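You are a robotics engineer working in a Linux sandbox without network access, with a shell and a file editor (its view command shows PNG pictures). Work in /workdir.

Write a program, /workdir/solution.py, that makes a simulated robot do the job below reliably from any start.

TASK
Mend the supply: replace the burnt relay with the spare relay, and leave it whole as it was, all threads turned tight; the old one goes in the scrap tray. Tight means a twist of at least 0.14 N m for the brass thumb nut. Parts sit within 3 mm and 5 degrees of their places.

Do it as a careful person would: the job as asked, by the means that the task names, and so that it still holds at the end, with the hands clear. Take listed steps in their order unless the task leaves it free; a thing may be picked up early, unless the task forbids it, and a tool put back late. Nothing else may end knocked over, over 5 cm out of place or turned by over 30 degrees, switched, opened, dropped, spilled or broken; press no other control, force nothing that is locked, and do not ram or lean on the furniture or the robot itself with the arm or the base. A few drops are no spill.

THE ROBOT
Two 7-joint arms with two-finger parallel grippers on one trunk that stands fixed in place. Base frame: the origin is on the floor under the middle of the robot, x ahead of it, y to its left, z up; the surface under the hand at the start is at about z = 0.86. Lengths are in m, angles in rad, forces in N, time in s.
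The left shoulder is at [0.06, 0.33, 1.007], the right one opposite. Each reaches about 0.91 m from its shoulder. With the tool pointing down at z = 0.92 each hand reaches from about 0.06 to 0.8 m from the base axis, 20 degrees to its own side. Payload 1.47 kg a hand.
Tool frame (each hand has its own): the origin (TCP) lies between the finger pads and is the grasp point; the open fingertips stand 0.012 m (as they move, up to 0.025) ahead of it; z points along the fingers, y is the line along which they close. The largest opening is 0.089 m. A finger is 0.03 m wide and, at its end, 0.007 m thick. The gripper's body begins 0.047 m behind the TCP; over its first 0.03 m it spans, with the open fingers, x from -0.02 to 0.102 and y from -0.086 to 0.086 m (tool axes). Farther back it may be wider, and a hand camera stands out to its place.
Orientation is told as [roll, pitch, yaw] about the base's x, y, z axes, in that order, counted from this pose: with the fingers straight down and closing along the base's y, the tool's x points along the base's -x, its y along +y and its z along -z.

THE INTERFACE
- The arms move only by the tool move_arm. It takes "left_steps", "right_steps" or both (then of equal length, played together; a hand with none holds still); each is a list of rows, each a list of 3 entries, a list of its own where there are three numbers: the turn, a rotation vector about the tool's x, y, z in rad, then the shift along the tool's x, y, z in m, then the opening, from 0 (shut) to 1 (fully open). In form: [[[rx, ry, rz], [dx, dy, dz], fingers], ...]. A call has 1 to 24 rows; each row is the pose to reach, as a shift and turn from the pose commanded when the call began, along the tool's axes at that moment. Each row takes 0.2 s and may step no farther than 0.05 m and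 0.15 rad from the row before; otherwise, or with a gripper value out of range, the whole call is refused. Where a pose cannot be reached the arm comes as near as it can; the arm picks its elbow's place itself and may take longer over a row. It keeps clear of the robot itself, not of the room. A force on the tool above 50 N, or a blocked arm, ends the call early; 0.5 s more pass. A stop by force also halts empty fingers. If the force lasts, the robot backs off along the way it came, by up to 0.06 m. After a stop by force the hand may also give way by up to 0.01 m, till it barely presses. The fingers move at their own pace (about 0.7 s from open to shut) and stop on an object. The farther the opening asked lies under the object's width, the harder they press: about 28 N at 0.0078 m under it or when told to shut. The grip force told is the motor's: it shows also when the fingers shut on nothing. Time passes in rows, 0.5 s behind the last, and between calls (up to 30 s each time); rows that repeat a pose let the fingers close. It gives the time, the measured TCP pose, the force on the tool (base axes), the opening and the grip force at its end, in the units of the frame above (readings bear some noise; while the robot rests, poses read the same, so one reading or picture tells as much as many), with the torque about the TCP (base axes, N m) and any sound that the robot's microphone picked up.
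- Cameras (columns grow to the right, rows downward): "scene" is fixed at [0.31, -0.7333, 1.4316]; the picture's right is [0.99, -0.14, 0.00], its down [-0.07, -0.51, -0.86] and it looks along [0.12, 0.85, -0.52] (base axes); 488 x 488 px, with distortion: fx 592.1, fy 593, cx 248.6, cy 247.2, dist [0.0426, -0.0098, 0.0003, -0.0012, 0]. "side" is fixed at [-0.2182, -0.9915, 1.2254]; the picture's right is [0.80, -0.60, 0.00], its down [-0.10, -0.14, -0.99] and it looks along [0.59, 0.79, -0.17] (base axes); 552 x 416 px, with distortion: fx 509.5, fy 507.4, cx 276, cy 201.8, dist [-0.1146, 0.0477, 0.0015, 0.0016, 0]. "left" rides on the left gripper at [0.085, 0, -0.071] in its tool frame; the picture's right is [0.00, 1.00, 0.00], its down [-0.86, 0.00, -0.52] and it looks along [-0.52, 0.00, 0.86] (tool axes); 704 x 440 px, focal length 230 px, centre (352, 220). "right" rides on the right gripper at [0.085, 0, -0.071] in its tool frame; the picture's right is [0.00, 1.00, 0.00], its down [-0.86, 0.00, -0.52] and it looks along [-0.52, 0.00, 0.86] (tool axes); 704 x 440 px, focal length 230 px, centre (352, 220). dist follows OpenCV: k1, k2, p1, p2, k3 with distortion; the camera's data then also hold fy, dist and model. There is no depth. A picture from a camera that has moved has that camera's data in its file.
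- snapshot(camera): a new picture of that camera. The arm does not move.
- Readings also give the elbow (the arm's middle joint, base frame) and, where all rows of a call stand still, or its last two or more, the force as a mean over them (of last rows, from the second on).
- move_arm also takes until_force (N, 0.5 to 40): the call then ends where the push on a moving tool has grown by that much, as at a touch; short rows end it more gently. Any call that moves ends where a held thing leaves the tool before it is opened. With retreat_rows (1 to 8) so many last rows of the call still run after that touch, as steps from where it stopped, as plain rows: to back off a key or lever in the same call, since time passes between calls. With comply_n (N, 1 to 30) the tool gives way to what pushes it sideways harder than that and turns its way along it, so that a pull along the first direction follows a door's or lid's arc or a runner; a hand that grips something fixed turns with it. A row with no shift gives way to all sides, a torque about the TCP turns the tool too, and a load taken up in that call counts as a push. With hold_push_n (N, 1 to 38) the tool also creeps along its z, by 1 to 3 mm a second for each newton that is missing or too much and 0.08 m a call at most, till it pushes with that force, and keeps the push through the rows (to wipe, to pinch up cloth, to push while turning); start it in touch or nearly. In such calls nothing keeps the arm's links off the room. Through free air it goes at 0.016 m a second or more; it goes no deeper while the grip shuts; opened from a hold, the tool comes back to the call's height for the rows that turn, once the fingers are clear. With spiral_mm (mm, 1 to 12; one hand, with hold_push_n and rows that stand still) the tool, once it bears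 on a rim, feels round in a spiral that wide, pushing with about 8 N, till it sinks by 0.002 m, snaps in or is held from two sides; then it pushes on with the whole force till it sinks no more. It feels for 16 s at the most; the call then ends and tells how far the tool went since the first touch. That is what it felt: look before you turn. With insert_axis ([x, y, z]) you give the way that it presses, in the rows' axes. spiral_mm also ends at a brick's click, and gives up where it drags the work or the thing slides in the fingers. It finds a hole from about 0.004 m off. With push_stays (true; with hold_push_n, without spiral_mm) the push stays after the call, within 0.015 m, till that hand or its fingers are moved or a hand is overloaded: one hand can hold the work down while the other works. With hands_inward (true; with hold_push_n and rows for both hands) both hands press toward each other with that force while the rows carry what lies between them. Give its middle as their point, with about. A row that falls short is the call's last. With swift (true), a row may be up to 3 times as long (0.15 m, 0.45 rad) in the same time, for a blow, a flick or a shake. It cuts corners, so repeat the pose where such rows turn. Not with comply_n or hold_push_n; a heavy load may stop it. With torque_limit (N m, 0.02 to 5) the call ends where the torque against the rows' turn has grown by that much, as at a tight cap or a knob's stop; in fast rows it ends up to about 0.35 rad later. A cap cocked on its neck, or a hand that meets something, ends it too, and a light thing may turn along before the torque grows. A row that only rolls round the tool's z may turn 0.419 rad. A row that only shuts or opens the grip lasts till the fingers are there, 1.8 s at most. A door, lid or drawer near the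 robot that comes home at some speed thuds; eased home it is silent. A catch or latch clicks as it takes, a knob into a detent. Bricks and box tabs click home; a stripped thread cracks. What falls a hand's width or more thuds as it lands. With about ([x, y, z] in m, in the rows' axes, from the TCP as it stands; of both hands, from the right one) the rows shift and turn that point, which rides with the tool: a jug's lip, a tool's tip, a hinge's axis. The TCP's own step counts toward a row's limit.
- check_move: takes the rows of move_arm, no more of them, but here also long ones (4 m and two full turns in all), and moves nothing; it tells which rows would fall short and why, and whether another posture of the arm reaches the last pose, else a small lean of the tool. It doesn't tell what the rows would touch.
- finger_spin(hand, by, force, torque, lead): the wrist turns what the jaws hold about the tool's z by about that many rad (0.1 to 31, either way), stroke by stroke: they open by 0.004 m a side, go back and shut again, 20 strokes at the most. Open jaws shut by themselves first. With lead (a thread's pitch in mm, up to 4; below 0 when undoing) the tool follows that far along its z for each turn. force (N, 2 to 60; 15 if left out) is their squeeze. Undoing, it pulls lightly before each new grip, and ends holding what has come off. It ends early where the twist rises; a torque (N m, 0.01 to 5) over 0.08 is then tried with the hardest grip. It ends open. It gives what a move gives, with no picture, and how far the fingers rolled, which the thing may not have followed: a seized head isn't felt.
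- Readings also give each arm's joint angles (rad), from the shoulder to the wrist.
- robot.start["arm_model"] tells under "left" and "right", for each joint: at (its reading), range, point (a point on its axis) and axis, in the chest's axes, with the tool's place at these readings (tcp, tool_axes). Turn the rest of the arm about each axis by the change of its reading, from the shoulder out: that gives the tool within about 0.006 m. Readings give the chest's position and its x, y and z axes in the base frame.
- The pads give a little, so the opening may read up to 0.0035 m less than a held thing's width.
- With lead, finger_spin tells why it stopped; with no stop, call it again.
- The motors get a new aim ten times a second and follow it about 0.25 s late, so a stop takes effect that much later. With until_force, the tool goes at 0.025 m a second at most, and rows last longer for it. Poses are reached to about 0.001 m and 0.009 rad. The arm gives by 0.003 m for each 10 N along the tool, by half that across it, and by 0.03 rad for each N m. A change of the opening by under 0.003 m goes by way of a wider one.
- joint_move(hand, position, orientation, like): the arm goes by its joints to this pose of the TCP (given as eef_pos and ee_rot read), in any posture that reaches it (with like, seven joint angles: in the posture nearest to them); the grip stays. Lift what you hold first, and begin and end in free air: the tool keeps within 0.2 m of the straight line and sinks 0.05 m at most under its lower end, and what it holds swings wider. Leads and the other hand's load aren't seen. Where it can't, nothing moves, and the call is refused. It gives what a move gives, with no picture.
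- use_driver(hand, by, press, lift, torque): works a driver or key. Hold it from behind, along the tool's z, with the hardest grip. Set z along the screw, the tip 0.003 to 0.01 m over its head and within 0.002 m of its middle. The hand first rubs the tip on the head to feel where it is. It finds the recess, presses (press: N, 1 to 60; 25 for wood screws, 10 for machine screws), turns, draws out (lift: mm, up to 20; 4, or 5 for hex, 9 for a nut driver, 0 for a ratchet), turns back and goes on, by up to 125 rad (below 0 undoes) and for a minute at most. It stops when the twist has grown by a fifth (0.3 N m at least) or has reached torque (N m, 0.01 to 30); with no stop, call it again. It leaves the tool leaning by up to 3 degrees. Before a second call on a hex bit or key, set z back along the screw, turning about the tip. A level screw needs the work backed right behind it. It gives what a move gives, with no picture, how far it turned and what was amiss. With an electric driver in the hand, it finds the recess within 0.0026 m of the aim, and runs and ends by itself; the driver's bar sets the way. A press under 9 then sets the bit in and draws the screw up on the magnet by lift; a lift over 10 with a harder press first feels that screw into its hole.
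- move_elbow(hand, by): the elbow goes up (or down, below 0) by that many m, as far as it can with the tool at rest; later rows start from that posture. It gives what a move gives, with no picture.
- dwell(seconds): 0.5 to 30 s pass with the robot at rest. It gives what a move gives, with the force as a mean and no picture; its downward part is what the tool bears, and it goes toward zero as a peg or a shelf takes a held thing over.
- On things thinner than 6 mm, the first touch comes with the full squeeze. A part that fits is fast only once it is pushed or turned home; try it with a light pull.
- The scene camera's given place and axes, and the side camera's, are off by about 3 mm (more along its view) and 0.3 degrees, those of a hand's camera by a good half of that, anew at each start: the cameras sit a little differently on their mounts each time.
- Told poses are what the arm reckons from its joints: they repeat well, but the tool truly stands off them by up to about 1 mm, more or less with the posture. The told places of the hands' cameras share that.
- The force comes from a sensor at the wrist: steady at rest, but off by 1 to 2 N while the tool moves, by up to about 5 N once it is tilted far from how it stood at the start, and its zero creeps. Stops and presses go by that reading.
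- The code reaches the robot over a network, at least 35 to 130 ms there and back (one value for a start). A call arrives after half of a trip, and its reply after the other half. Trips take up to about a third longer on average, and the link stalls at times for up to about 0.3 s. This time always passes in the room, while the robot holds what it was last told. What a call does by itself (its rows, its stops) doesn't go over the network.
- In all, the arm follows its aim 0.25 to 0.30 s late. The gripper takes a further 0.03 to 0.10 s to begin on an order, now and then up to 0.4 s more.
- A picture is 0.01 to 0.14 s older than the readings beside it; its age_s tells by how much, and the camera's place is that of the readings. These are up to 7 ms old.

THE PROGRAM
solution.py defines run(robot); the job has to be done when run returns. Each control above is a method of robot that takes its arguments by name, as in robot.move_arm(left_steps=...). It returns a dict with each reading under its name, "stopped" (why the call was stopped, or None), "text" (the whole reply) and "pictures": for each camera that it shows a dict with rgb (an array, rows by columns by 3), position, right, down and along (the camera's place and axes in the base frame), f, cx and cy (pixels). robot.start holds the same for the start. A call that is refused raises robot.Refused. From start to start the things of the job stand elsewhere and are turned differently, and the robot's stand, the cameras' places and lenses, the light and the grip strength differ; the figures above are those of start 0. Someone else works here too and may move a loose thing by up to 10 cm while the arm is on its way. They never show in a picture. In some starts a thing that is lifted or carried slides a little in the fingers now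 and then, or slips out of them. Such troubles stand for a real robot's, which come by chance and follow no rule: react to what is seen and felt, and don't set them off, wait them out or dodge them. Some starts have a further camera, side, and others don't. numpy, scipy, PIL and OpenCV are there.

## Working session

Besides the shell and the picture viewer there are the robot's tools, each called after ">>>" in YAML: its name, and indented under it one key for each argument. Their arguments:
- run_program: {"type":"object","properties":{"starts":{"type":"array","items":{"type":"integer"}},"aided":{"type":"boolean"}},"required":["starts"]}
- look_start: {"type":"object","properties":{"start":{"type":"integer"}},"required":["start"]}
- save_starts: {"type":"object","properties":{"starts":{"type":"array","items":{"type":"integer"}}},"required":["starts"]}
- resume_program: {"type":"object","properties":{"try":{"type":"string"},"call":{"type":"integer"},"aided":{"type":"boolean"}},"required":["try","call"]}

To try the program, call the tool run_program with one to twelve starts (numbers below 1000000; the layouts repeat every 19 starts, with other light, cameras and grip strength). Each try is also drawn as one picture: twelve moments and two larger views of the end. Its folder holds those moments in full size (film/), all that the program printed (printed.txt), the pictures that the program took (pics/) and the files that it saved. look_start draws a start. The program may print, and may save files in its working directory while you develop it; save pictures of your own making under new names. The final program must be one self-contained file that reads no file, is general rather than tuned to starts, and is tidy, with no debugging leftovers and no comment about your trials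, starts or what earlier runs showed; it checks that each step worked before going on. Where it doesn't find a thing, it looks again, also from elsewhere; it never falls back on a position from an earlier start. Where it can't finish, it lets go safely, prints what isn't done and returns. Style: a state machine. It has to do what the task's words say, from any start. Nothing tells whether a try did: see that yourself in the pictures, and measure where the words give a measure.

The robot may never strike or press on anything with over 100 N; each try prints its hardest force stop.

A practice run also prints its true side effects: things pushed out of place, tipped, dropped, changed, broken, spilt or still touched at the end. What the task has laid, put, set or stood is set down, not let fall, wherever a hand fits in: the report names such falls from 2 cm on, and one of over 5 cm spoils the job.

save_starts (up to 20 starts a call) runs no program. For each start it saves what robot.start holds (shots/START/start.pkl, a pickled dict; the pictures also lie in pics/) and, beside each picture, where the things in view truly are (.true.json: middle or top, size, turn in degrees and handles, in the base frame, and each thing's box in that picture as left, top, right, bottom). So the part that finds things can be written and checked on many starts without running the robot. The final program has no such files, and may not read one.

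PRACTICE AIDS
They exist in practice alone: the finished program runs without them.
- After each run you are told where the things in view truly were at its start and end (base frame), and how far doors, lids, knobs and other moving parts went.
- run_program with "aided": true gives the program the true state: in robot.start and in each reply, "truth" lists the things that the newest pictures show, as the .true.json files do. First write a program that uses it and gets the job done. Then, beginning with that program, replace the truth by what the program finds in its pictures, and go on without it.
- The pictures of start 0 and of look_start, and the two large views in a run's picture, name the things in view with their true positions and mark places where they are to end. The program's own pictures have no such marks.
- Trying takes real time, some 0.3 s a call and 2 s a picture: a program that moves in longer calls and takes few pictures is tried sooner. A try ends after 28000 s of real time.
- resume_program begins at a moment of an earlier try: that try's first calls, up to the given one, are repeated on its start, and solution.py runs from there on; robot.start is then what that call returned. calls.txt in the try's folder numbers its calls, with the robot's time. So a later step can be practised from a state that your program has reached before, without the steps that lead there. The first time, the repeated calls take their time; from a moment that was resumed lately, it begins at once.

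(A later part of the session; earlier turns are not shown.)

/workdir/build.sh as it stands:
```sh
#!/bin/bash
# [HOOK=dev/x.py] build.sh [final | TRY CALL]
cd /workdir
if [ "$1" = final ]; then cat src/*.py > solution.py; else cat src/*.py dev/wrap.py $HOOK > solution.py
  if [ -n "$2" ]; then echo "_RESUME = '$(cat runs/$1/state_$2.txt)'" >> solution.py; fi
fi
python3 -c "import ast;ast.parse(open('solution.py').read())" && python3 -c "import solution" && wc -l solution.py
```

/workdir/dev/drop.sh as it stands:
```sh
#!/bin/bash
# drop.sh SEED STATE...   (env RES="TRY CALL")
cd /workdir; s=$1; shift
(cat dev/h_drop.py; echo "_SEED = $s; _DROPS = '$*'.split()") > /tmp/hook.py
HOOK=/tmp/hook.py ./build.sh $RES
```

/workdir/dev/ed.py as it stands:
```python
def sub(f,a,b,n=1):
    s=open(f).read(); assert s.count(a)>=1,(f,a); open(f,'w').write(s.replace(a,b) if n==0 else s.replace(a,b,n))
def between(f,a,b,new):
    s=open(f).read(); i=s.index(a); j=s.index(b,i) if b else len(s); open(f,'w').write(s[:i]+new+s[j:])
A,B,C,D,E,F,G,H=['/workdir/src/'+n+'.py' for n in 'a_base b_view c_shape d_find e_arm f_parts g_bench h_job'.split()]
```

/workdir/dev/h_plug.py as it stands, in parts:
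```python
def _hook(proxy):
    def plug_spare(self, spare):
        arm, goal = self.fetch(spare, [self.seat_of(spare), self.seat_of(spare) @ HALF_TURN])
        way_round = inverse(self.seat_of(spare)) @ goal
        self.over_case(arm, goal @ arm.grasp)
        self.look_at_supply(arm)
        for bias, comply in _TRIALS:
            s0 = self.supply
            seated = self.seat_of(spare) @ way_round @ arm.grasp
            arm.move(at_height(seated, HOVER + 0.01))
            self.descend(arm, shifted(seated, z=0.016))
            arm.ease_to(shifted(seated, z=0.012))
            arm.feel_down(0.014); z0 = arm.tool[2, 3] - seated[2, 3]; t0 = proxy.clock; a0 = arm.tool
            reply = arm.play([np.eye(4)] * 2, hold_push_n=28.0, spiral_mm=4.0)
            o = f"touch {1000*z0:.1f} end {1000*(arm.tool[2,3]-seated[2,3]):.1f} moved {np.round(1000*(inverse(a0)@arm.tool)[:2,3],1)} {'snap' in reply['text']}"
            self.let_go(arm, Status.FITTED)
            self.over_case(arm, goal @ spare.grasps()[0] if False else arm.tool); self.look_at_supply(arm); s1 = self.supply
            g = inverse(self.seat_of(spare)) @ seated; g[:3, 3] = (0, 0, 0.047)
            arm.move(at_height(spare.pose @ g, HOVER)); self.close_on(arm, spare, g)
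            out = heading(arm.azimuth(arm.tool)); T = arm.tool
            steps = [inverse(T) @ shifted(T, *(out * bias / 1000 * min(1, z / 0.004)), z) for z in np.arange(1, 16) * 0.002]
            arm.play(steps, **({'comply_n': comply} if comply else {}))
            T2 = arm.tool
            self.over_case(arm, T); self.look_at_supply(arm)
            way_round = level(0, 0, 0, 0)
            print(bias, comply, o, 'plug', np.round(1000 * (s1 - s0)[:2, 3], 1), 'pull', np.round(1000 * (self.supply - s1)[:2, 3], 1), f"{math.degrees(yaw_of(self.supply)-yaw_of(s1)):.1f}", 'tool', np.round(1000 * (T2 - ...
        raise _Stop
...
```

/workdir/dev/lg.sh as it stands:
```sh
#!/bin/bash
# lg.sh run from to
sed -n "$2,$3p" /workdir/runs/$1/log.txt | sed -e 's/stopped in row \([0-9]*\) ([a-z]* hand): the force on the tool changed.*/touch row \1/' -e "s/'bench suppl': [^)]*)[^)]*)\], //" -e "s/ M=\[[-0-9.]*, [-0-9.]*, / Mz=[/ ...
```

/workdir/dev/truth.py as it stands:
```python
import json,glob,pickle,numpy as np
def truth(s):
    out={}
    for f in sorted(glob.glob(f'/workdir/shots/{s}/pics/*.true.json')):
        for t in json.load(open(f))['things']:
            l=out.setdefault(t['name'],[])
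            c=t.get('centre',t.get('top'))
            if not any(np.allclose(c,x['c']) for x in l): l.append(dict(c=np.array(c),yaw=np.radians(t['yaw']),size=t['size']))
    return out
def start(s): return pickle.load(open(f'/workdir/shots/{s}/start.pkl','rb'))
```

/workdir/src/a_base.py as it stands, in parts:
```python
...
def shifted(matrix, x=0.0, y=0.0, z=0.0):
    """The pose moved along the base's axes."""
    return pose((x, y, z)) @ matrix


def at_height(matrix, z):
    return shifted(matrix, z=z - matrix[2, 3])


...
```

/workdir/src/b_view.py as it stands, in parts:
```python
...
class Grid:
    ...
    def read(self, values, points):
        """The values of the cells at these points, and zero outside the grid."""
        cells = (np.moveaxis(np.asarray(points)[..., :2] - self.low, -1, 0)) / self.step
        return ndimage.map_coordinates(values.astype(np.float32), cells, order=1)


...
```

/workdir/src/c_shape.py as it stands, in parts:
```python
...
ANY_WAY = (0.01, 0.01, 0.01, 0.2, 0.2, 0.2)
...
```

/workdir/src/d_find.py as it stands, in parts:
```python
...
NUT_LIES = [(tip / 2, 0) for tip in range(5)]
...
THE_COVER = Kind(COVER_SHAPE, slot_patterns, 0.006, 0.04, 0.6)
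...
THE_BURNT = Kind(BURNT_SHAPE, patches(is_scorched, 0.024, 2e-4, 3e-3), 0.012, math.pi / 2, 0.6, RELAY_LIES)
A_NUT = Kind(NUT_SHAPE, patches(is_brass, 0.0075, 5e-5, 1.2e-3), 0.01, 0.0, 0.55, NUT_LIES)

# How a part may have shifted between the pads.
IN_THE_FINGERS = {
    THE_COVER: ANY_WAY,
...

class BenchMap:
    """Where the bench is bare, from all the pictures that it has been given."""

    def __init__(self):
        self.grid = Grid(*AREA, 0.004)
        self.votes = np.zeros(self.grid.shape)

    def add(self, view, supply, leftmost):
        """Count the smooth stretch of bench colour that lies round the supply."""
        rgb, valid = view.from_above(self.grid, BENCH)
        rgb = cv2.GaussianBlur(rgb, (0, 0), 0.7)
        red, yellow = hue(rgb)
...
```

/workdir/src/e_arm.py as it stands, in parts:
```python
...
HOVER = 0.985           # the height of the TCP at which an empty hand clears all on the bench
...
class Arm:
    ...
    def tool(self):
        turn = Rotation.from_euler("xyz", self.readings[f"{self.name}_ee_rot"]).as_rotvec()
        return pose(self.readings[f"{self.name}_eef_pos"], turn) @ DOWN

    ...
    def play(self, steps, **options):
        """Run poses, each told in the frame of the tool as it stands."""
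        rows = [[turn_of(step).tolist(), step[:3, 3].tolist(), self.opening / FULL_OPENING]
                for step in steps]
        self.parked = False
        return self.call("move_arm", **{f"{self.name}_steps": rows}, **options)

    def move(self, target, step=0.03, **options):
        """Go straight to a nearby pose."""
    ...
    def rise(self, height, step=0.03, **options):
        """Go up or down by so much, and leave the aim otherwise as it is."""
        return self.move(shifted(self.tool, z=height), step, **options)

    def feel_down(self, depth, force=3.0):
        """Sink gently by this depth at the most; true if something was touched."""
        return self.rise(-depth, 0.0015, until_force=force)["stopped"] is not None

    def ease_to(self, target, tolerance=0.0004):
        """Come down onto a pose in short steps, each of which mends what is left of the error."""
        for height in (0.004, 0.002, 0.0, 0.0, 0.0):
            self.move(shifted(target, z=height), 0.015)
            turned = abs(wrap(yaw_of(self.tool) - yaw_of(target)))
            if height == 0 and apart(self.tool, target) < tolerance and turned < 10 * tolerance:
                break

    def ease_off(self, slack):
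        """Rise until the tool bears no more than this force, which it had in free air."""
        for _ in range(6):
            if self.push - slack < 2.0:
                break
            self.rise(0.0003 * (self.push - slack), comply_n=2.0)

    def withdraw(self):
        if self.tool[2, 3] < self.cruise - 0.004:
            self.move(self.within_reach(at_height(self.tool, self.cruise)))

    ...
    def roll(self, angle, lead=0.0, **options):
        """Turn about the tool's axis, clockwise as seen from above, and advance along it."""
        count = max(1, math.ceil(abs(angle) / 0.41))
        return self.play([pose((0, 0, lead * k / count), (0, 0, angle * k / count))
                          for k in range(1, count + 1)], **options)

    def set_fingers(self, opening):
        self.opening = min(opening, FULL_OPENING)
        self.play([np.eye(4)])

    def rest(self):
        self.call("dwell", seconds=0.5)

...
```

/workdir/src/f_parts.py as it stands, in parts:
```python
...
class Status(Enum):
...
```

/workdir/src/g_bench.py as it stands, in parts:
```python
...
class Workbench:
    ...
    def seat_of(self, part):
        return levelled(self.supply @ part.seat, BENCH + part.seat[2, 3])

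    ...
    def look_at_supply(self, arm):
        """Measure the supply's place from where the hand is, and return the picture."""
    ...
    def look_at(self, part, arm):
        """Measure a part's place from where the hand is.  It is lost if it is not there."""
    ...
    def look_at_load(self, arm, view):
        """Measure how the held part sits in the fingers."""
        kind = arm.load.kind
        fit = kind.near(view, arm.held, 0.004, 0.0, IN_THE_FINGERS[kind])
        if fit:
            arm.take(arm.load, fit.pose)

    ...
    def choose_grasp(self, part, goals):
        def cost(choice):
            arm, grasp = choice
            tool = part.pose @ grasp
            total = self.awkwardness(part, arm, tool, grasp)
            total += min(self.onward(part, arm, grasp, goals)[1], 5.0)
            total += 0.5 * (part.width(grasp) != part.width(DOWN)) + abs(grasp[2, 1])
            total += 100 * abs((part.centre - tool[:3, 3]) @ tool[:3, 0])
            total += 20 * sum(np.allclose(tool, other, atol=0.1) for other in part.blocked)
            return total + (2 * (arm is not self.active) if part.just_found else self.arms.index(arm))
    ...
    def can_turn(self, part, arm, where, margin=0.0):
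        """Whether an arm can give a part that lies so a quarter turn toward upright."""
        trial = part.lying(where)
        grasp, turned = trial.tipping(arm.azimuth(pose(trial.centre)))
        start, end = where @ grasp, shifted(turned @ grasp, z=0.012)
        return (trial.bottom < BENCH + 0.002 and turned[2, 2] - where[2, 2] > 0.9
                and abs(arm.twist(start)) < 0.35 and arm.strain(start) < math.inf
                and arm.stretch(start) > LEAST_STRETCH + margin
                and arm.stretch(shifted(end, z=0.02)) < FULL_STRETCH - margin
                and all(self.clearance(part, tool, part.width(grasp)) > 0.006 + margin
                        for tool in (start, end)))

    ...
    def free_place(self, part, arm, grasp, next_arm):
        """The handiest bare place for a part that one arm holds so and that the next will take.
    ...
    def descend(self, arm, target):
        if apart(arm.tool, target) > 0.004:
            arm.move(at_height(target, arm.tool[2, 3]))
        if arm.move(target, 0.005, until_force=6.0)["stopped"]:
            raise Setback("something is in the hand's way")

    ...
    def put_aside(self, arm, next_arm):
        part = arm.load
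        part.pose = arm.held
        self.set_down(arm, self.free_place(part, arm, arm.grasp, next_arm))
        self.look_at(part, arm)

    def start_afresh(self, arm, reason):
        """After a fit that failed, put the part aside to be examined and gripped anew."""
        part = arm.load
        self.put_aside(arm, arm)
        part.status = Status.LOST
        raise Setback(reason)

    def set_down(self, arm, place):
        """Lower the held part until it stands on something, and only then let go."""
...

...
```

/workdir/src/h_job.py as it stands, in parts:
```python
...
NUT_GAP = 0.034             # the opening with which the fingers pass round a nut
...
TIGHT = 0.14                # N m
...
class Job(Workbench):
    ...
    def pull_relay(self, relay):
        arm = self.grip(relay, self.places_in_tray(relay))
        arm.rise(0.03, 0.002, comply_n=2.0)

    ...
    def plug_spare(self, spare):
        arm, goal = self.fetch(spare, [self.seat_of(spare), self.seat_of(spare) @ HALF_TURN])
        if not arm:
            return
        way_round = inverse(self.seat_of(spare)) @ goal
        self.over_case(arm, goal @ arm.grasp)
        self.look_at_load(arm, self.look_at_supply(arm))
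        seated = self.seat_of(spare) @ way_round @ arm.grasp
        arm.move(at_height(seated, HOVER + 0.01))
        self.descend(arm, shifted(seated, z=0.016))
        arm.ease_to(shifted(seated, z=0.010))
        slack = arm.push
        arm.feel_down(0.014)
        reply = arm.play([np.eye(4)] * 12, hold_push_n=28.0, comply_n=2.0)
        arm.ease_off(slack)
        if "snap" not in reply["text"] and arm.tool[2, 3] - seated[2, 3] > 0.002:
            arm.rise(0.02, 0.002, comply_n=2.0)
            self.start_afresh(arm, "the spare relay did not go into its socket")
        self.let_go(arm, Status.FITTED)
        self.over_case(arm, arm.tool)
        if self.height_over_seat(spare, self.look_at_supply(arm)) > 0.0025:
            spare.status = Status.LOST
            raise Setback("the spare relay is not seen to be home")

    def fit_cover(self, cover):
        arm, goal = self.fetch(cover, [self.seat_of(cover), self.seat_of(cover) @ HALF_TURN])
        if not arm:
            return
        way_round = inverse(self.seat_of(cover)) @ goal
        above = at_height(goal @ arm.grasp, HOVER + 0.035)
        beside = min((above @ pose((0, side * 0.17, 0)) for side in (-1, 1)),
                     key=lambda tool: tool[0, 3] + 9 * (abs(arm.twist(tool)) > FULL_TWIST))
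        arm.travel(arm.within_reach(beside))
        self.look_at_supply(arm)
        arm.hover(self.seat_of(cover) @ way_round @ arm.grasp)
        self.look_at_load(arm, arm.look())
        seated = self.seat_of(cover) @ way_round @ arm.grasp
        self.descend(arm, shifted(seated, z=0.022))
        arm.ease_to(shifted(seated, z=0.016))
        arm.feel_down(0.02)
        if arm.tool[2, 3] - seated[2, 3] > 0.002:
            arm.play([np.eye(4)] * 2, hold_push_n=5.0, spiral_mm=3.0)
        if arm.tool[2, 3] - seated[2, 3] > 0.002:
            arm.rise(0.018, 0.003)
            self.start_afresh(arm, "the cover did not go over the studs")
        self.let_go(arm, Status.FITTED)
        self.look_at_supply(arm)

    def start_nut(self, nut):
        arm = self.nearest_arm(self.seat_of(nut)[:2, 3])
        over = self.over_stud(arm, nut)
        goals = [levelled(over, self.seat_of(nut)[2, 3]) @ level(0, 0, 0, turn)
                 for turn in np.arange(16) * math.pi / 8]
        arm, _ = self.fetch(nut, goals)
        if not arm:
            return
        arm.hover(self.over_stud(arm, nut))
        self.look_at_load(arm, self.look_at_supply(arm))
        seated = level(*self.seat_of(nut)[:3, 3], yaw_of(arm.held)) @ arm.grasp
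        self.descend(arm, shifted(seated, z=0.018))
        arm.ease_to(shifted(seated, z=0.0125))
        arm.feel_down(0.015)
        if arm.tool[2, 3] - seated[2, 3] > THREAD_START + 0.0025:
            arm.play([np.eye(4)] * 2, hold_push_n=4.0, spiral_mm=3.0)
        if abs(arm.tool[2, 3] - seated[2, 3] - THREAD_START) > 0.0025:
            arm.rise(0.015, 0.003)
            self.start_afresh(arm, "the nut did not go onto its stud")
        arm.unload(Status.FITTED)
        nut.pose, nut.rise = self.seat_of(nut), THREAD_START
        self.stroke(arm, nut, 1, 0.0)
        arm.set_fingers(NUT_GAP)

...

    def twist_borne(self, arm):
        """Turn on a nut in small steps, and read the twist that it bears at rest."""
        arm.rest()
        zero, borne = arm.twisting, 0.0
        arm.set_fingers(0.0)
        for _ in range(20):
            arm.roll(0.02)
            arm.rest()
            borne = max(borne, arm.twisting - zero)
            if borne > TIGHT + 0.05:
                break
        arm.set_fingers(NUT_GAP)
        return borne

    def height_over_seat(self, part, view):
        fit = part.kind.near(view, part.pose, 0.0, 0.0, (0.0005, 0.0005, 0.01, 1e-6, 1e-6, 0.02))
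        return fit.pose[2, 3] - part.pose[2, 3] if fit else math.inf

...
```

```bash
cd /workdir && cp -r src old/src_023 && cat > /tmp/e.py <<'EOF'
exec(open('/workdir/dev/ed.py').read())
sub(G,"> 0.006 + margin\n","> 0.004 + margin / 2\n")
between(E,"    def ease_off(self","    def withdraw(self","")
sub(H,"arm.rise(0.03, 0.002, comply_n=2.0)","arm.rise(0.03, 0.002)")
between(H,"        self.look_at_load(arm, self.look_at_supply(arm))\n        seated = self.seat_of(spare)","            self.start_afresh(arm, \"the spare",
'''        self.look_at_supply(arm)
        seated = self.seat_of(spare) @ way_round @ arm.grasp
        arm.move(at_height(seated, HOVER + 0.01))
        self.descend(arm, shifted(seated, z=0.019))
        arm.ease_to(shifted(seated, z=0.014))
        arm.feel_down(0.016)
        if "snap" not in arm.feel_round(28.0, 4.0) and arm.tool[2, 3] - seated[2, 3] > 0.002:
            arm.rise(0.02, 0.002)
''')
sub(H,"arm.play([np.eye(4)] * 2, hold_push_n=5.0, spiral_mm=3.0)","arm.feel_round(5.0, 3.0)")
sub(H,"arm.play([np.eye(4)] * 2, hold_push_n=4.0, spiral_mm=3.0)","arm.feel_round(4.0, 3.0)")
sub(E,"    def ease_to(self",'''    def feel_round(self, force, millimetres):
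        """Feel for a hole in a spiral and press home with this force; returns what the robot tells."""
        return self.play([np.eye(4)] * 2, hold_push_n=force, spiral_mm=millimetres)["text"]

    def ease_to(self''')
between(H,"    def twist_borne(self","    def height_over_seat",'''    def twist_borne(self, arm):
        """Turn on a nut in small steps, and return the greatest twist that it stands against."""
        arm.rest()
        zero, borne = arm.twisting, 0.0
        arm.set_fingers(0.0)
        for _ in range(12):
            arm.roll(0.04)
            borne = max(borne, arm.twisting - zero)
            if borne > TIGHT + 0.05:
                break
        arm.set_fingers(NUT_GAP)
        return borne

''')
between(D,"IN_THE_FINGERS = {","\n\n\nclass BenchMap","IN_THE_FINGERS = {THE_COVER: ANY_WAY, A_NUT: (0.002, 0.002, 0.0007, 0.005, 0.005, 1e-6)}")
sub(D,"0.01, 0.0, 0.55, NUT_LIES","0.01, 0.0, 0.5, NUT_LIES")
EOF
python3 /tmp/e.py && time python3 dev/t_plan.py 0 2 11 12 4
```

```text
0 sup (0.497,-0.070,68) cover r (0.518,-0.350,42) nut r0.0 (0.342,-0.030,2) nut r0.0 (0.358,-0.222,-25) [rl ok 0.23] [rl ok 0.24] [rl ok 0.29] [rl ok 0.27] | burnt r 180/0.00 0.0 cl 0.025 | spare r 180/0.00 0.4 cl 0.013 [rl ok 0.23] [rl ok 0.27] 3s 13s
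2 sup (0.645,-0.045,76) cover r (0.534,-0.286,95) nut l1.4 (0.502,0.034,-79) nut r0.0 (0.502,-0.046,-12) [rl NO 0.26] [rr ok 0.24] [rr NO 0.43] [rr ok 0.24] | burnt l 90/0.20 -0.3 cl 0.012 | spare r 180/0.00 -0.0 cl 0.100 [rr NO 0.51] [rr ok 0.24] 2s 22s
11 sup (0.595,-0.088,70) cover r (0.582,-0.350,178) nut r0.0 (0.518,0.114,-1) nut r0.0 (0.486,0.034,-4) [rl ok 0.24] [rl ok 0.24] [rr NO 0.47] [rr ok 0.27] | burnt l 90/0.20 -0.1 cl 0.012 | spare r -90/0.20 inf cl 0.017 via (0.502,-0.222,59) [rr ok 0.23] [rl ok 0.23] 3s 13s
12 sup (0.650,0.105,75) cover l (0.534,-0.110,47) nut l0.0 (0.502,0.178,-64) nut r0.7 (0.470,0.050,-2) [lr ok 0.23] [rr ok 0.22] [rl ok 0.23] [rr ok 0.29] | burnt l 180/0.00 -0.1 cl 0.025 | spare r 180/0.00 inf cl 0.101 via (0.438,-0.030,-179) [rl ok 0.25] [rr ok 0.27] 3s 18s
4 sup (0.620,-0.102,96) cover r (0.502,-0.302,139) nut r0.0 (0.534,0.098,-3) nut r0.0 (0.454,-0.094,-14) [rl ok 0.27] [rl ok 0.27] [rl ok 0.29] [rl ok 0.29] | burnt l 180/0.35 0.0 cl 0.023 | spare r 180/0.00 -0.0 cl 0.109 [rr ok 0.29] [rr ok 0.29] 3s 16s
real	1m35.709s
user	1m35.764s
sys	0m0.168s
```

```bash
cd /workdir && cat > /tmp/e.py <<'EOF'
exec(open('/workdir/dev/ed.py').read())
sub(G,"            total += 100 * abs((part.centre","            total += 3 * (part.quarters == 1 and grasp[2, 0] > 0.5)     # could not be laid to be turned\n            total += 100 * abs((part.centre")
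EOF
python3 /tmp/e.py && (python3 dev/t_plan.py 2 11 1 3 5 6 7 8 9 | sed -e 's/sup.*) nut/nut/' -e 's/| burnt.*| spare/spare/' > /tmp/p1.txt & python3 dev/t_plan.py 10 13 14 15 16 17 18 | sed -e 's/sup.*) nut/nut/' -e 's/| burnt.*| spare/spare/' > /tmp/p2.txt; wait; cat /tmp/p1.txt /tmp/p2.txt)
```

```text
2 nut r0.0 (0.502,-0.046,-12) [rr ok 0.22] [rr ok 0.24] [rr ok 0.22] [rr ok 0.24] spare r 180/0.00 -0.0 cl 0.100 [rr ok 0.22] [rr ok 0.24] 3s 19s
11 nut r0.0 (0.486,0.034,-4) [rl ok 0.24] [rl ok 0.24] [rr ok 0.27] [rr ok 0.27] spare r -90/0.20 inf cl 0.017 via (0.502,-0.222,59) [rr ok 0.23] [rl ok 0.23] 3s 11s
1 nut r0.0 (0.390,-0.046,-4) [rr ok 0.29] [rr ok 0.28] [rr ok 0.23] [rr ok 0.23] spare l -0/0.00 0.2 cl 0.019 [lr ok 0.26] [lr ok 0.27] 3s 12s
3 nut r0.0 (0.470,-0.126,-19) [rl ok 0.26] [rl ok 0.28] [rr ok 0.29] [rl ok 0.28] spare r -0/0.00 0.1 cl 0.064 [rr ok 0.29] [rr ok 0.29] 3s 15s
5 nut r0.0 (0.422,-0.222,-28) [rr ok 0.22] [rr ok 0.22] [rr ok 0.22] [rr ok 0.22] spare r 180/0.00 -0.1 cl 0.084 [rr ok 0.24] [rr ok 0.22] 3s 14s
6 nut r0.0 (0.486,-0.526,-70) [rr ok 0.26] [rr ok 0.25] [rr ok 0.23] [rr ok 0.23] spare r -0/0.00 0.4 cl 0.083 [rr ok 0.27] [rr ok 0.29] 3s 7s
7 nut r0.0 (0.406,0.018,0) [rl ok 0.29] [rl ok 0.29] [rr ok 0.28] [rr ok 0.24] spare r 180/0.00 0.1 cl 0.031 [rr ok 0.26] [rr ok 0.28] 3s 10s
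8 nut r0.0 (0.374,-0.334,-46) [rr ok 0.25] [rr ok 0.22] [rr ok 0.28] [rr ok 0.28] spare r 180/0.00 0.0 cl 0.071 [rr ok 0.27] [rr ok 0.28] 3s 14s
9 nut r0.0 (0.326,-0.126,-8) [rr ok 0.23] [rr ok 0.23] [rr ok 0.23] [rl ok 0.27] spare r -90/0.00 0.6 cl 0.027 [rr ok 0.23] [rr ok 0.23] 3s 11s
10 nut r0.0 (0.422,-0.078,-10) [rl ok 0.24] [rl ok 0.23] [rl ok 0.29] [rr ok 0.23] spare r 180/0.00 -0.2 cl 0.102 [rr ok 0.29] [rr ok 0.25] 3s 14s
13 nut r0.0 (0.422,-0.158,-20) [rr ok 0.24] [rr ok 0.24] [rr ok 0.23] [rr ok 0.23] spare r -0/0.00 -0.0 cl 0.058 [rr ok 0.25] [rr ok 0.29] 3s 11s
14 nut r0.0 (0.358,-0.142,-13) [rl ok 0.22] [rl ok 0.24] [rl ok 0.29] [rr ok 0.26] spare r 180/0.00 -0.1 cl 0.028 [rr ok 0.24] [rr ok 0.24] 3s 12s
15 nut r0.0 (0.342,-0.014,3) [rr ok 0.22] [rr ok 0.22] [rr ok 0.22] [rr ok 0.22] spare r 180/0.00 -0.1 cl 0.070 [rr ok 0.23] [rr ok 0.23] 3s 12s
16 nut r0.0 (0.422,-0.078,-10) [rr ok 0.23] [rr ok 0.23] [rl ok 0.28] [rl ok 0.29] spare r 180/0.00 -0.1 cl 0.114 [rr ok 0.22] [rr ok 0.23] 2s 13s
17 nut r0.0 (0.406,-0.014,-3) [rr ok 0.23] [rr ok 0.29] [rr ok 0.23] [rr ok 0.23] spare r 180/0.00 0.4 cl 0.063 [rr ok 0.29] [rr ok 0.23] 3s 14s
18 nut r0.0 (0.342,-0.126,-9) [rr ok 0.23] [rr ok 0.23] [rl ok 0.28] [rl ok 0.28] spare r 180/0.00 0.1 cl 0.028 [rr ok 0.23] [rr ok 0.23] 3s 15s
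```

```bash
cd /workdir && grep "===" runs/023_start11/log.txt | sed -n 18,28p; ./build.sh 023_start11 394
```

```text
=== RECOVER nut t=556.2 call 349
=== START_NUT nut t=584.2 call 372
=== START_NUT nut t=632.5 call 394
=== START_NUT nut t=676.8 call 420
=== START_NUT nut t=711.0 call 440
=== RECOVER nut t=744.3 call 460
=== START_NUT nut t=763.3 call 477
=== START_NUT nut t=805.4 call 497
=== START_NUT nut t=840.7 call 519
=== START_NUT nut t=874.3 call 539
=== START_NUT nut t=907.9 call 559
2089 solution.py
```

>>> resume_program:
  try: "023_start11"
  call: 394
  aided: true

```text
start 11: the program ran to its end; ended at 1122 s after 305 calls; force stops 0; side effects: none; picture: runs/026_start11/film.png
truly, at the start (base frame, m): bench supply case middle [0.591, -0.087, 0.898], turned -110.0 degrees; supply cover middle [0.598, -0.09, 0.935], turned -110.0 degrees; spare relay middle [0.731, -0.086, 0.881], turned -69.0 degrees; brass thumb nut middle [0.628, -0.009, 0.933], turned -110.0 degrees; brass thumb nut middle [0.568, -0.171, 0.933], turned -110.0 degrees; scrap top [0.689, 0.184, 0.864], turned -20.0 degrees; scrap tray middle [0.689, 0.184, 0.875], turned -20.0 degrees
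truly, at the end (base frame, m): bench supply case middle [0.59, -0.087, 0.898], turned -111.0 degrees; supply cover middle [0.598, -0.09, 0.935], turned -111.0 degrees; spare relay middle [0.585, -0.124, 0.894], turned 70.0 degrees; brass thumb nut middle [0.628, -0.01, 0.933], turned 176.0 degrees; brass thumb nut middle [0.567, -0.171, 0.933], turned 118.0 degrees; burnt relay middle [0.687, 0.184, 0.885], turned -45.0 degrees; scrap top [0.689, 0.184, 0.864], turned -20.0 degrees
t=701.7 START_NUT: the nut is not where it was.
t=956.7 A nut is on its seat and bears a twist of 0.23 N m.
t=1101.0 A nut is on its seat and bears a twist of 0.20 N m.
t=1121.6 The supply is mended.
```

```bash
cd /workdir && grep -n "===" runs/026_start11/log.txt; n=$(grep -n "=== TURN_UP" runs/026_start11/log.txt | head -1 | cut -d: -f1); dev/lg.sh 026_start11 1 $((n+50)) 330 | grep -v "joint [lr]" | sed -e 's/truth {.*brass thumb: \(\[[^}]*0)\]\), .*/\1/' | cut -c1-210 | tail -100
```

```text
1:=== START_NUT nut t=632.6 call 394
32:=== START_NUT nut t=672.6 call 421
59:=== RECOVER nut t=701.7 call 443
75:=== TURN_UP nut t=722.0 call 460
97:=== RECOVER nut t=761.6 call 480
115:=== START_NUT nut t=785.2 call 500
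149:=== TIGHTEN_NUT nut t=825.4 call 527
227:=== START_NUT nut t=956.7 call 596
264:=== TIGHTEN_NUT nut t=999.4 call 628
327:=== INSPECT None t=1101.0 call 683
=== START_NUT nut t=632.6 call 394
    grasp nut right [0.0162 0.0000 0.0075 yaw 180.00 tilt 90.00] clear 16.3
  398 t=638.1 move_ r {n: 1, rz: 0.0, d: [0.0, 0.0, 0.0], o: np.float64(36.0)} p=[0.4, -0.34, 1.2702] r=[0.004, -0.002, 0.714] F=[0.9, -0.7, 0.4] Mz=[0.0] w=0.036 g=0.1
  404 t=645.1 SNAP#1 right [([0.542, 0.106, 0.871], 133.0, 90), ([0.582, -0.557, 0.866], -143.0, 0)]
    near A_NUT from [0.5464 0.1092 0.8708 yaw 37.56 tilt 90.00] -> [0.5467 0.1103 0.8708 yaw 42.65 tilt 90.00] s=0.79 n=60 d=0.19
  405 t=647.8 move_ r {until_force: 6.0, n: 10, rz: -0.089, d: [0.7, -0.0, 48.3], o: np.float64(36.0)} p=[0.5405, 0.105, 0.9361] r=[0.002, -0.002, -2.395] F=[0.5, -0.9, 0.3] Mz=[0.0] w=0.036 g=0.0
  407 t=648.9 SNAP#2 right [([0.542, 0.106, 0.871], 133.0, 90), ([0.582, -0.557, 0.866], -143.0, 0)]
    near A_NUT from [0.5467 0.1103 0.8708 yaw 42.65 tilt 90.00] -> [0.5468 0.1100 0.8708 yaw 42.56 tilt 90.00] s=0.91 n=60 d=0.14
  408 t=651.7 move_ r {until_force: 6.0, n: 10, rz: 0.004, d: [0.5, -0.4, 45.1], o: np.float64(36.0)} p=[0.5413, 0.1053, 0.8918] r=[0.002, -0.001, -2.404] F=[0.9, -0.4, 0.5] Mz=[0.0] w=0.036 g=0.1
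  409 t=652.5 move_ r {n: 1, rz: -0.005, d: [-0.2, 0.2, 0.8], o: np.float64(36.0)} p=[0.5408, 0.1055, 0.891] r=[-0.001, 0.007, -2.393] F=[0.9, -0.6, 0.0] Mz=[0.0] w=0.036 g=0.1
  410 t=653.2 move_ r {n: 1, rz: 0.006, d: [-0.0, 0.7, 2.0], o: np.float64(36.0)} p=[0.5422, 0.1051, 0.8891] r=[0.002, -0.002, -2.403] F=[0.5, -0.5, 0.4] Mz=[0.0] w=0.036 g=0.1
  411 t=654.0 move_ r {n: 1, rz: -0.004, d: [-0.8, -0.5, 2.1], o: np.float64(36.0)} p=[0.5408, 0.1044, 0.8868] r=[0.002, -0.002, -2.403] F=[0.8, -0.7, 0.3] Mz=[0.0] w=0.036 g=0.0
  412 t=654.9 move_ r {n: 1, rz: -0.004, d: [0.7, -0.1, -0.2], o: np.float64(36.0)} p=[0.5414, 0.1054, 0.8872] r=[0.003, 0.0, -2.395] F=[0.9, -0.9, 0.4] Mz=[0.0] w=0.036 g=0.0
  413 t=656.1 move_ r {n: 1, rz: 0.0, d: [0.0, 0.0, 0.0], o: 0.0} p=[0.5413, 0.1056, 0.887] r=[-0.005, -0.003, -2.394] F=[0.7, -0.7, 0.3] Mz=[0.0] w=0.0216 g=27.7
    free_place nut -> [0.5408 0.1109 0.8708 yaw -24.50 tilt 90.00]
  414 t=660.1 move_ r {n: 4, rz: -0.0, d: [-0.3, -0.5, -98.0], o: 0.0} p=[0.541, 0.1048, 0.9849] r=[-0.005, -0.005, -2.394] F=[0.7, -0.7, -0.2] Mz=[0.0] w=0.0216 g=27.6
  416 t=666.6 move_ r {until_force: 5.0, n: 19, rz: 0.003, d: [0.1, 0.3, 90.2], o: 0.0} p=[0.5352, 0.1141, 0.8946] r=[-0.005, -0.002, 2.716] F=[0.7, -0.5, 0.0] Mz=[0.0] w=0.0216 g=28.0
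  417 t=668.7 move_ r {until_force: 3.0, n: 14, rz: -0.0, d: [0.0, 0.1, 20.0], o: 0.0} p=[0.535, 0.1145, 0.887] r=[-0.005, -0.002, 2.716] F=[1.5, -0.7, 0.9] Mz=[0.0] w=0.0216 g=28.3
      > touch row 8
  418 t=670.1 move_ r {n: 1, rz: 0.0, d: [0.0, 0.0, 0.0], o: 35.6} p=[0.535, 0.1145, 0.887] r=[-0.005, -0.002, 2.716] F=[1.3, -0.8, 0.4] Mz=[0.0] w=0.0355 g=0.0
  419 t=671.5 move_ r {n: 4, rz: -0.0, d: [-0.2, -0.5, -98.0], o: 35.6} p=[0.5344, 0.1141, 0.9855] r=[-0.007, -0.002, 2.716] F=[1.2, -0.5, 0.6] Mz=[0.0] w=0.0355 g=0.0
  421 t=672.6 SNAP#3 right [([0.536, 0.116, 0.871], 65.0, 90), ([0.582, -0.557, 0.866], -143.0, 0)], scrap tray: [([0.689, 0.184, 0.875], -20.0, 0)]
    near A_NUT from [0.5412 0.1112 0.8708 yaw -24.50 tilt 90.00] -> [0.5401 0.1112 0.8708 yaw -41.11 tilt 90.00] s=0.70 n=60 d=0.24
=== START_NUT nut t=672.6 call 421
    grasp nut right [0.0162 0.0000 0.0075 yaw 180.00 tilt 90.00] clear 16.3
  422 t=673.7 move_ r {n: 1, rz: 0.0, d: [0.0, 0.0, 0.0], o: np.float64(36.0)} p=[0.5344, 0.1141, 0.9853] r=[-0.005, -0.002, 2.716] F=[0.7, -0.3, 0.0] Mz=[0.0] w=0.0355 g=0.1
  423 t=674.9 move_ r {n: 3, rz: 0.292, d: [-0.8, -1.8, 0.3], o: np.float64(36.0)} p=[0.5345, 0.1162, 0.9845] r=[0.0, -0.002, 2.421] F=[0.8, -0.4, 0.1] Mz=[0.0] w=0.0355 g=0.1
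  425 t=675.9 SNAP#4 right [([0.536, 0.116, 0.871], 65.0, 90), ([0.582, -0.557, 0.866], -143.0, 0)], scrap tray: [([0.689, 0.184, 0.875], -20.0, 0)]
    near A_NUT from [0.5401 0.1112 0.8708 yaw -41.11 tilt 90.00] -> [0.5394 0.1106 0.8708 yaw -45.49 tilt 90.00] s=0.63 n=60 d=0.24
  426 t=678.7 move_ r {until_force: 6.0, n: 10, rz: 0.075, d: [-0.1, 0.5, 47.9], o: np.float64(36.0)} p=[0.5341, 0.1162, 0.9371] r=[0.002, 0.0, 2.349] F=[0.9, -0.6, 0.5] Mz=[0.0] w=0.0355 g=0.0
  428 t=679.7 SNAP#5 right [([0.536, 0.116, 0.871], 65.0, 90), ([0.582, -0.557, 0.866], -143.0, 0)], scrap tray: [([0.689, 0.184, 0.875], -20.0, 0)]
    near A_NUT from [0.5394 0.1106 0.8708 yaw -45.49 tilt 90.00] -> [0.5418 0.1133 0.8708 yaw -24.81 tilt 90.00] s=0.79 n=61 d=0.16
  429 t=682.5 move_ r {until_force: 6.0, n: 10, rz: -0.36, d: [0.5, -1.1, 45.0], o: np.float64(36.0)} p=[0.5352, 0.1164, 0.8922] r=[0.003, 0.0, 2.711] F=[0.8, -0.5, 0.7] Mz=[0.0] w=0.0355 g=0.1
  430 t=683.4 move_ r {n: 1, rz: 0.002, d: [-0.2, 0.1, 1.2], o: np.float64(36.0)} p=[0.5354, 0.1163, 0.8905] r=[-0.005, 0.0, 2.709] F=[0.9, -0.2, 0.5] Mz=[0.0] w=0.0355 g=0.0
  431 t=684.2 move_ r {n: 1, rz: 0.0, d: [-0.4, 0.1, 1.5], o: np.float64(36.0)} p=[0.5345, 0.1169, 0.8892] r=[0.002, 0.0, 2.709] F=[0.8, -0.7, 0.3] Mz=[0.0] w=0.0355 g=0.1
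  432 t=685.0 move_ r {n: 1, rz: 0.0, d: [0.7, 0.2, 2.2], o: np.float64(36.0)} p=[0.5354, 0.1158, 0.8869] r=[0.002, 0.0, 2.711] F=[0.7, -0.3, 0.4] Mz=[0.01] w=0.0355 g=0.1
  433 t=685.8 move_ r {n: 1, rz: 0.002, d: [-0.6, -0.4, -0.1], o: np.float64(36.0)} p=[0.5353, 0.1167, 0.8867] r=[-0.007, 0.0, 2.7] F=[0.6, -0.7, 0.4] Mz=[0.01] w=0.0355 g=0.0
  434 t=686.6 move_ r {n: 1, rz: -0.009, d: [-0.1, 0.4, -0.3], o: np.float64(36.0)} p=[0.5348, 0.117, 0.8866] r=[0.004, 0.0, 2.711] F=[1.0, -0.8, 0.0] Mz=[-0.01] w=0.0355 g=0.0
  435 t=687.6 move_ r {n: 1, rz: 0.0, d: [0.0, 0.0, 0.0], o: 0.0} p=[0.5341, 0.1162, 0.8875] r=[0.001, 0.0, 2.709] F=[0.7, -0.5, 0.1] Mz=[0.0] w=0.0216 g=26.9
    free_place nut -> [0.5408 0.1109 0.8708 yaw -24.50 tilt 90.00]
  436 t=690.6 move_ r {n: 4, rz: 0.0, d: [0.0, 0.1, -97.5], o: 0.0} p=[0.5342, 0.1168, 0.9839] r=[0.005, 0.0, 2.709] F=[1.1, -0.6, -0.4] Mz=[0.0] w=0.0216 g=27.9
  437 t=691.4 move_ r {n: 1, rz: -0.005, d: [0.3, 3.2, -1.1], o: 0.0} p=[0.533, 0.1141, 0.9856] r=[0.004, 0.0, 2.717] F=[0.7, -0.2, 0.0] Mz=[0.0] w=0.0216 g=27.7
  438 t=696.0 move_ r {until_force: 5.0, n: 19, rz: 0.003, d: [0.2, -0.1, 90.1], o: 0.0} p=[0.5342, 0.1136, 0.8961] r=[-0.005, -0.002, 2.718] F=[1.1, -0.6, 0.2] Mz=[0.0] w=0.0216 g=27.9
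  439 t=698.3 move_ r {until_force: 3.0, n: 14, rz: -0.0, d: [0.0, 0.1, 20.0], o: 0.0} p=[0.5341, 0.1135, 0.8874] r=[-0.005, -0.002, 2.718] F=[0.8, -0.7, 0.6] Mz=[0.0] w=0.0216 g=27.6
      > touch row 9
  440 t=699.3 move_ r {n: 1, rz: 0.0, d: [0.0, 0.0, 0.0], o: 35.6} p=[0.5341, 0.1135, 0.8873] r=[-0.005, -0.002, 2.718] F=[1.0, -0.7, 0.2] Mz=[0.0] w=0.0355 g=0.1
  441 t=700.7 move_ r {n: 4, rz: -0.0, d: [-0.2, -0.5, -97.7], o: 35.6} p=[0.5335, 0.1137, 0.9852] r=[-0.005, -0.002, 2.718] F=[1.0, -0.5, 0.3] Mz=[0.0] w=0.0355 g=0.0
  443 t=701.7 SNAP#6 right [([0.545, 0.134, 0.871], -116.0, 90), ([0.582, -0.557, 0.866], -143.0, 0)], scrap tray: [([0.689, 0.184, 0.875], -20.0, 0)]
    near A_NUT from [0.5419 0.1107 0.8708 yaw -24.50 tilt 90.00] -> NONE
START_NUT: the nut is not where it was.
=== RECOVER nut t=701.7 call 443
  444 t=701.7 SNAP#7 scene [([0.545, 0.134, 0.871], -116.0, 90), ([0.582, -0.557, 0.866], -143.0, 0)], scrap tray: [([0.689, 0.184, 0.875], -20.0, 0)]
  447 t=708.1 SNAP#8 right [([0.545, 0.134, 0.871], -116.0, 90), ([0.582, -0.557, 0.866], -143.0, 0)], scrap tray: [([0.689, 0.184, 0.875], -20.0, 0)]
  448 t=709.0 move_ r {n: 1, rz: 0.0, d: [0.0, 0.0, 0.0], o: 35.0} p=[0.5184, 0.089, 1.1001] r=[-0.002, -0.001, 0.199] F=[0.7, -0.7, 0.4] Mz=[-0.01] w=0.0355 g=0.0
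  451 t=711.3 SNAP#9 right [([0.545, 0.134, 0.871], -116.0, 90), ([0.582, -0.557, 0.866], -143.0, 0)], scrap tray: [([0.689, 0.184, 0.875], -20.0, 0)]
  454 t=714.9 SNAP#10 right [([0.545, 0.134, 0.871], -116.0, 90), ([0.582, -0.557, 0.866], -143.0, 0)], scrap tray: [([0.689, 0.184, 0.875], -20.0, 0)]
  457 t=718.5 SNAP#11 right [([0.545, 0.134, 0.871], -116.0, 90), ([0.582, -0.557, 0.866], -143.0, 0)], scrap tray: [([0.689, 0.184, 0.875], -20.0, 0)]
  460 t=722.0 SNAP#12 right [([0.545, 0.134, 0.871], -116.0, 90), ([0.582, -0.557, 0.866], -143.0, 0)], scrap tray: [([0.689, 0.184, 0.875], -20.0, 0)]
    lying_at s=0.81 n=243
    examine nut [0.542 0.132 0.874] -> [0.5508 0.1311 0.8708 yaw -24.06 tilt 90.00]
    locate nut -> [0.5508 0.1311 0.8708 yaw -24.06 tilt 90.00] centre [0.544  0.1342 0.8708] axis [-0.91  0.41 -0.  ]
=== TURN_UP nut t=722.0 call 460
  465 t=735.1 move_ l {n: 1, rz: 0.0, d: [0.0, 0.0, 0.0], o: np.float64(36.0)} p=[0.4001, 0.3401, 1.2699] r=[0.004, 0.0, -0.717] F=[-0.7, 0.1, 0.1] Mz=[-0.01] w=0.0355 g=0.2
  469 t=746.1 move_ l {until_force: 6.0, n: 19, rz: -0.003, d: [-82.7, 0.7, 41.8], o: np.float64(36.0)} p=[0.5294, 0.1397, 0.8924] r=[-0.003, 1.101, 2.718] F=[-0.4, -1.2, 0.2] Mz=[0.19] w=0.0355 g=0.1
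  470 t=747.1 move_ l {n: 1, rz: -0.002, d: [-1.5, -0.9, 0.9], o: np.float64(36.0)} p=[0.53, 0.1413, 0.8901] r=[0.014, 1.102, 2.735] F=[-0.2, -1.4, -0.2] Mz=[0.21] w=0.0355 g=0.0
  471 t=747.9 move_ l {n: 1, rz: 0.006, d: [-1.2, 0.8, 0.9], o: np.float64(36.0)} p=[0.5295, 0.1399, 0.889] r=[-0.005, 1.1, 2.718] F=[-0.2, -1.1, -0.1] Mz=[0.16] w=0.0355 g=0.1
  472 t=748.7 move_ l {n: 1, rz: -0.002, d: [-2.0, -0.7, 1.2], o: np.float64(36.0)} p=[0.5311, 0.1408, 0.8867] r=[-0.003, 1.1, 2.718] F=[-0.2, -1.0, 0.1] Mz=[0.15] w=0.0355 g=0.0
  473 t=749.5 move_ l {n: 1, rz: -0.002, d: [-0.4, 0.8, -0.9], o: np.float64(36.0)} p=[0.5294, 0.1401, 0.8869] r=[-0.003, 1.1, 2.718] F=[-0.3, -1.2, -0.3] Mz=[0.17] w=0.0355 g=0.1
  474 t=750.7 move_ l {n: 1, rz: 0.0, d: [0.0, 0.0, 0.0], o: 0.0} p=[0.5283, 0.1404, 0.8868] r=[-0.003, 1.1, 2.718] F=[-0.2, -1.2, 0.0] Mz=[0.18] w=0.0219 g=27.9
  475 t=751.7 move_ l {n: 2, rz: -0.0, d: [31.2, -0.0, -15.9], o: 0.0} p=[0.529, 0.1403, 0.9211] r=[-0.003, 1.098, 2.718] F=[-0.5, -1.3, -0.4] Mz=[0.18] w=0.0219 g=28.1
  476 t=755.5 move_ l {n: 14, rz: -0.001, d: [13.1, 0.2, 29.4], o: 0.0} p=[0.5588, 0.1265, 0.9198] r=[0.007, -0.473, 2.719] F=[-1.0, 0.7, -0.6] Mz=[0.01] w=0.0219 g=27.8
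  477 t=757.1 move_ l {until_force: 5.0, n: 5, rz: -0.001, d: [9.8, -0.4, 20.5], o: 0.0} p=[0.5576, 0.1274, 0.8976] r=[-0.003, -0.471, 2.723] F=[-1.4, 0.4, -0.4] Mz=[-0.02] w=0.0219 g=27.3
  478 t=759.2 move_ l {until_force: 3.0, n: 14, rz: 0.0, d: [9.1, 0.1, 17.8], o: 0.0} p=[0.5582, 0.1274, 0.8892] r=[-0.003, -0.471, 2.723] F=[-1.2, 0.6, 0.4] Mz=[0.01] w=0.0219 g=27.9
      > touch row 8
  479 t=760.2 move_ l {n: 1, rz: 0.0, d: [0.0, 0.0, 0.0], o: 35.9} p=[0.5582, 0.1274, 0.8892] r=[-0.003, -0.471, 2.723] F=[-1.5, 0.5, 0.0] Mz=[0.0] w=0.036 g=0.1
  480 t=761.6 move_ l {n: 4, rz: 0.0, d: [-43.5, -0.3, -85.4], o: 35.9} p=[0.5579, 0.1271, 0.9847] r=[-0.003, -0.471, 2.723] F=[-1.3, 0.3, -0.7] Mz=[-0.03] w=0.036 g=0.1
=== RECOVER nut t=761.6 call 480
  481 t=761.6 SNAP#13 scene [([0.544, 0.134, 0.866], 159.0, 0), ([0.582, -0.557, 0.866], -143.0, 0)], scrap tray: [([0.689, 0.184, 0.875], -20.0, 0)]
  484 t=766.7 SNAP#14 left [([0.544, 0.134, 0.866], 159.0, 0), ([0.582, -0.557, 0.866], -143.0, 0)], scrap tray: [([0.689, 0.184, 0.875], -20.0, 0)]
  487 t=770.1 SNAP#15 left [([0.544, 0.134, 0.866], 159.0, 0), ([0.582, -0.557, 0.866], -143.0, 0)], scrap tray: [([0.689, 0.184, 0.875], -20.0, 0)]
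  488 t=771.5 move_ l {n: 1, rz: 0.0, d: [0.0, 0.0, 0.0], o: 35.0} p=[0.5437, 0.1346, 1.1] r=[-0.002, -0.002, -2.226] F=[-1.0, 0.1, 0.1] Mz=[0.0] w=0.0352 g=0.0
  491 t=774.5 SNAP#16 left [([0.544, 0.134, 0.866], 159.0, 0), ([0.582, -0.557, 0.866], -143.0, 0)], scrap tray: [([0.689, 0.184, 0.875], -20.0, 0)]
  494 t=778.0 SNAP#17 left [([0.544, 0.134, 0.866], 159.0, 0), ([0.582, -0.557, 0.866], -143.0, 0)], scrap tray: [([0.689, 0.184, 0.875], -20.0, 0)]
  497 t=781.6 SNAP#18 left [([0.544, 0.134, 0.866], 159.0, 0), ([0.582, -0.557, 0.866], -143.0, 0)], scrap tray: [([0.689, 0.184, 0.875], -20.0, 0)]
  500 t=785.2 SNAP#19 left [([0.544, 0.134, 0.866], 159.0, 0), ([0.582, -0.557, 0.866], -143.0, 0)], scrap tray: [([0.689, 0.184, 0.875], -20.0, 0)]
    lying_at s=0.88 n=208
    examine nut [0.544 0.134 0.87 ] -> [0.5441 0.1340 0.8600 yaw 41.14 tilt 0.00]
    locate nut -> [0.5441 0.1340 0.8600 yaw 41.14 tilt 0.00] centre [0.5441 0.134  0.8675] axis [-0. -0.  1.]
=== START_NUT nut t=785.2 call 500
    grasp nut left [0.0000 -0.0000 0.0270 yaw -22.50 tilt 0.00] clear 16.3
  501 t=793.1 move_ l {n: 1, rz: 0.0, d: [0.0, 0.0, 0.0], o: np.float64(36.0)} p=[0.5267, 0.1249, 1.0054] r=[-0.002, -0.004, 0.456] F=[-0.8, 0.3, 0.2] Mz=[0.0] w=0.036 g=0.0
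  502 t=794.2 move_ l {n: 2, rz: 0.131, d: [-19.6, 0.5, 20.5], o: np.float64(36.0)} p=[0.5436, 0.1344, 0.9835] r=[0.004, 0.004, 0.326] F=[-1.9, 0.0, -0.4] Mz=[-0.01] w=0.036 g=0.1
  504 t=795.2 SNAP#20 left [([0.544, 0.134, 0.866], 159.0, 0), ([0.582, -0.557, 0.866], -143.0, 0)], scrap tray: [([0.689, 0.184, 0.875], -20.0, 0)]
    near A_NUT from [0.5441 0.1340 0.8600 yaw 41.14 tilt 0.00] -> [0.5440 0.1340 0.8600 yaw 41.14 tilt 0.00] s=0.96 n=52 d=0.20
  505 t=797.9 move_ l {until_force: 6.0, n: 10, rz: 0.001, d: [-0.5, -0.4, 47.6], o: np.float64(36.0)} p=[0.5437, 0.1347, 0.9366] r=[0.002, 0.002, 0.326] F=[-1.1, 0.2, 0.2] Mz=[0.0] w=0.036 g=0.1
  507 t=798.9 SNAP#21 left [([0.544, 0.134, 0.866], 159.0, 0), ([0.582, -0.557, 0.866], -143.0, 0)], scrap tray: [([0.689, 0.184, 0.875], -20.0, 0)]
    near A_NUT from [0.5440 0.1340 0.8600 yaw 41.14 tilt 0.00] -> [0.5438 0.1341 0.8600 yaw 41.14 tilt 0.00] s=0.97 n=52 d=0.17
  508 t=801.4 move_ l {until_force: 6.0, n: 9, rz: 0.001, d: [0.0, -0.6, 44.9], o: np.float64(36.0)} p=[0.5436, 0.1336, 0.8915] r=[0.002, 0.002, 0.326] F=[-1.3, 0.3, 0.3] Mz=[0.01] w=0.036 g=0.2
  509 t=802.2 move_ l {n: 1, rz: 0.001, d: [-0.3, 0.4, 0.5], o: np.float64(36.0)} p=[0.5435, 0.1337, 0.8919] r=[-0.004, -0.005, 0.326] F=[-1.1, 0.4, 0.1] Mz=[0.01] w=0.036 g=0.0
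```

```bash
cd /workdir && cat > /tmp/e.py <<'EOF'
exec(open('/workdir/dev/ed.py').read())
sub(G,"        self.set_down(arm, self.free_place(part, arm, arm.grasp, next_arm))\n        self.look_at(part, arm)\n",
"""        self.set_down(arm, self.free_place(part, arm, arm.grasp, next_arm))
        if part.quarters:
            part.status = Status.LOST       # it may roll or topple
        else:
            self.look_at(part, arm)
""")
EOF
python3 /tmp/e.py && dev/drop.sh 1 PARK_NUT START_NUT
```

```text
2125 solution.py
```

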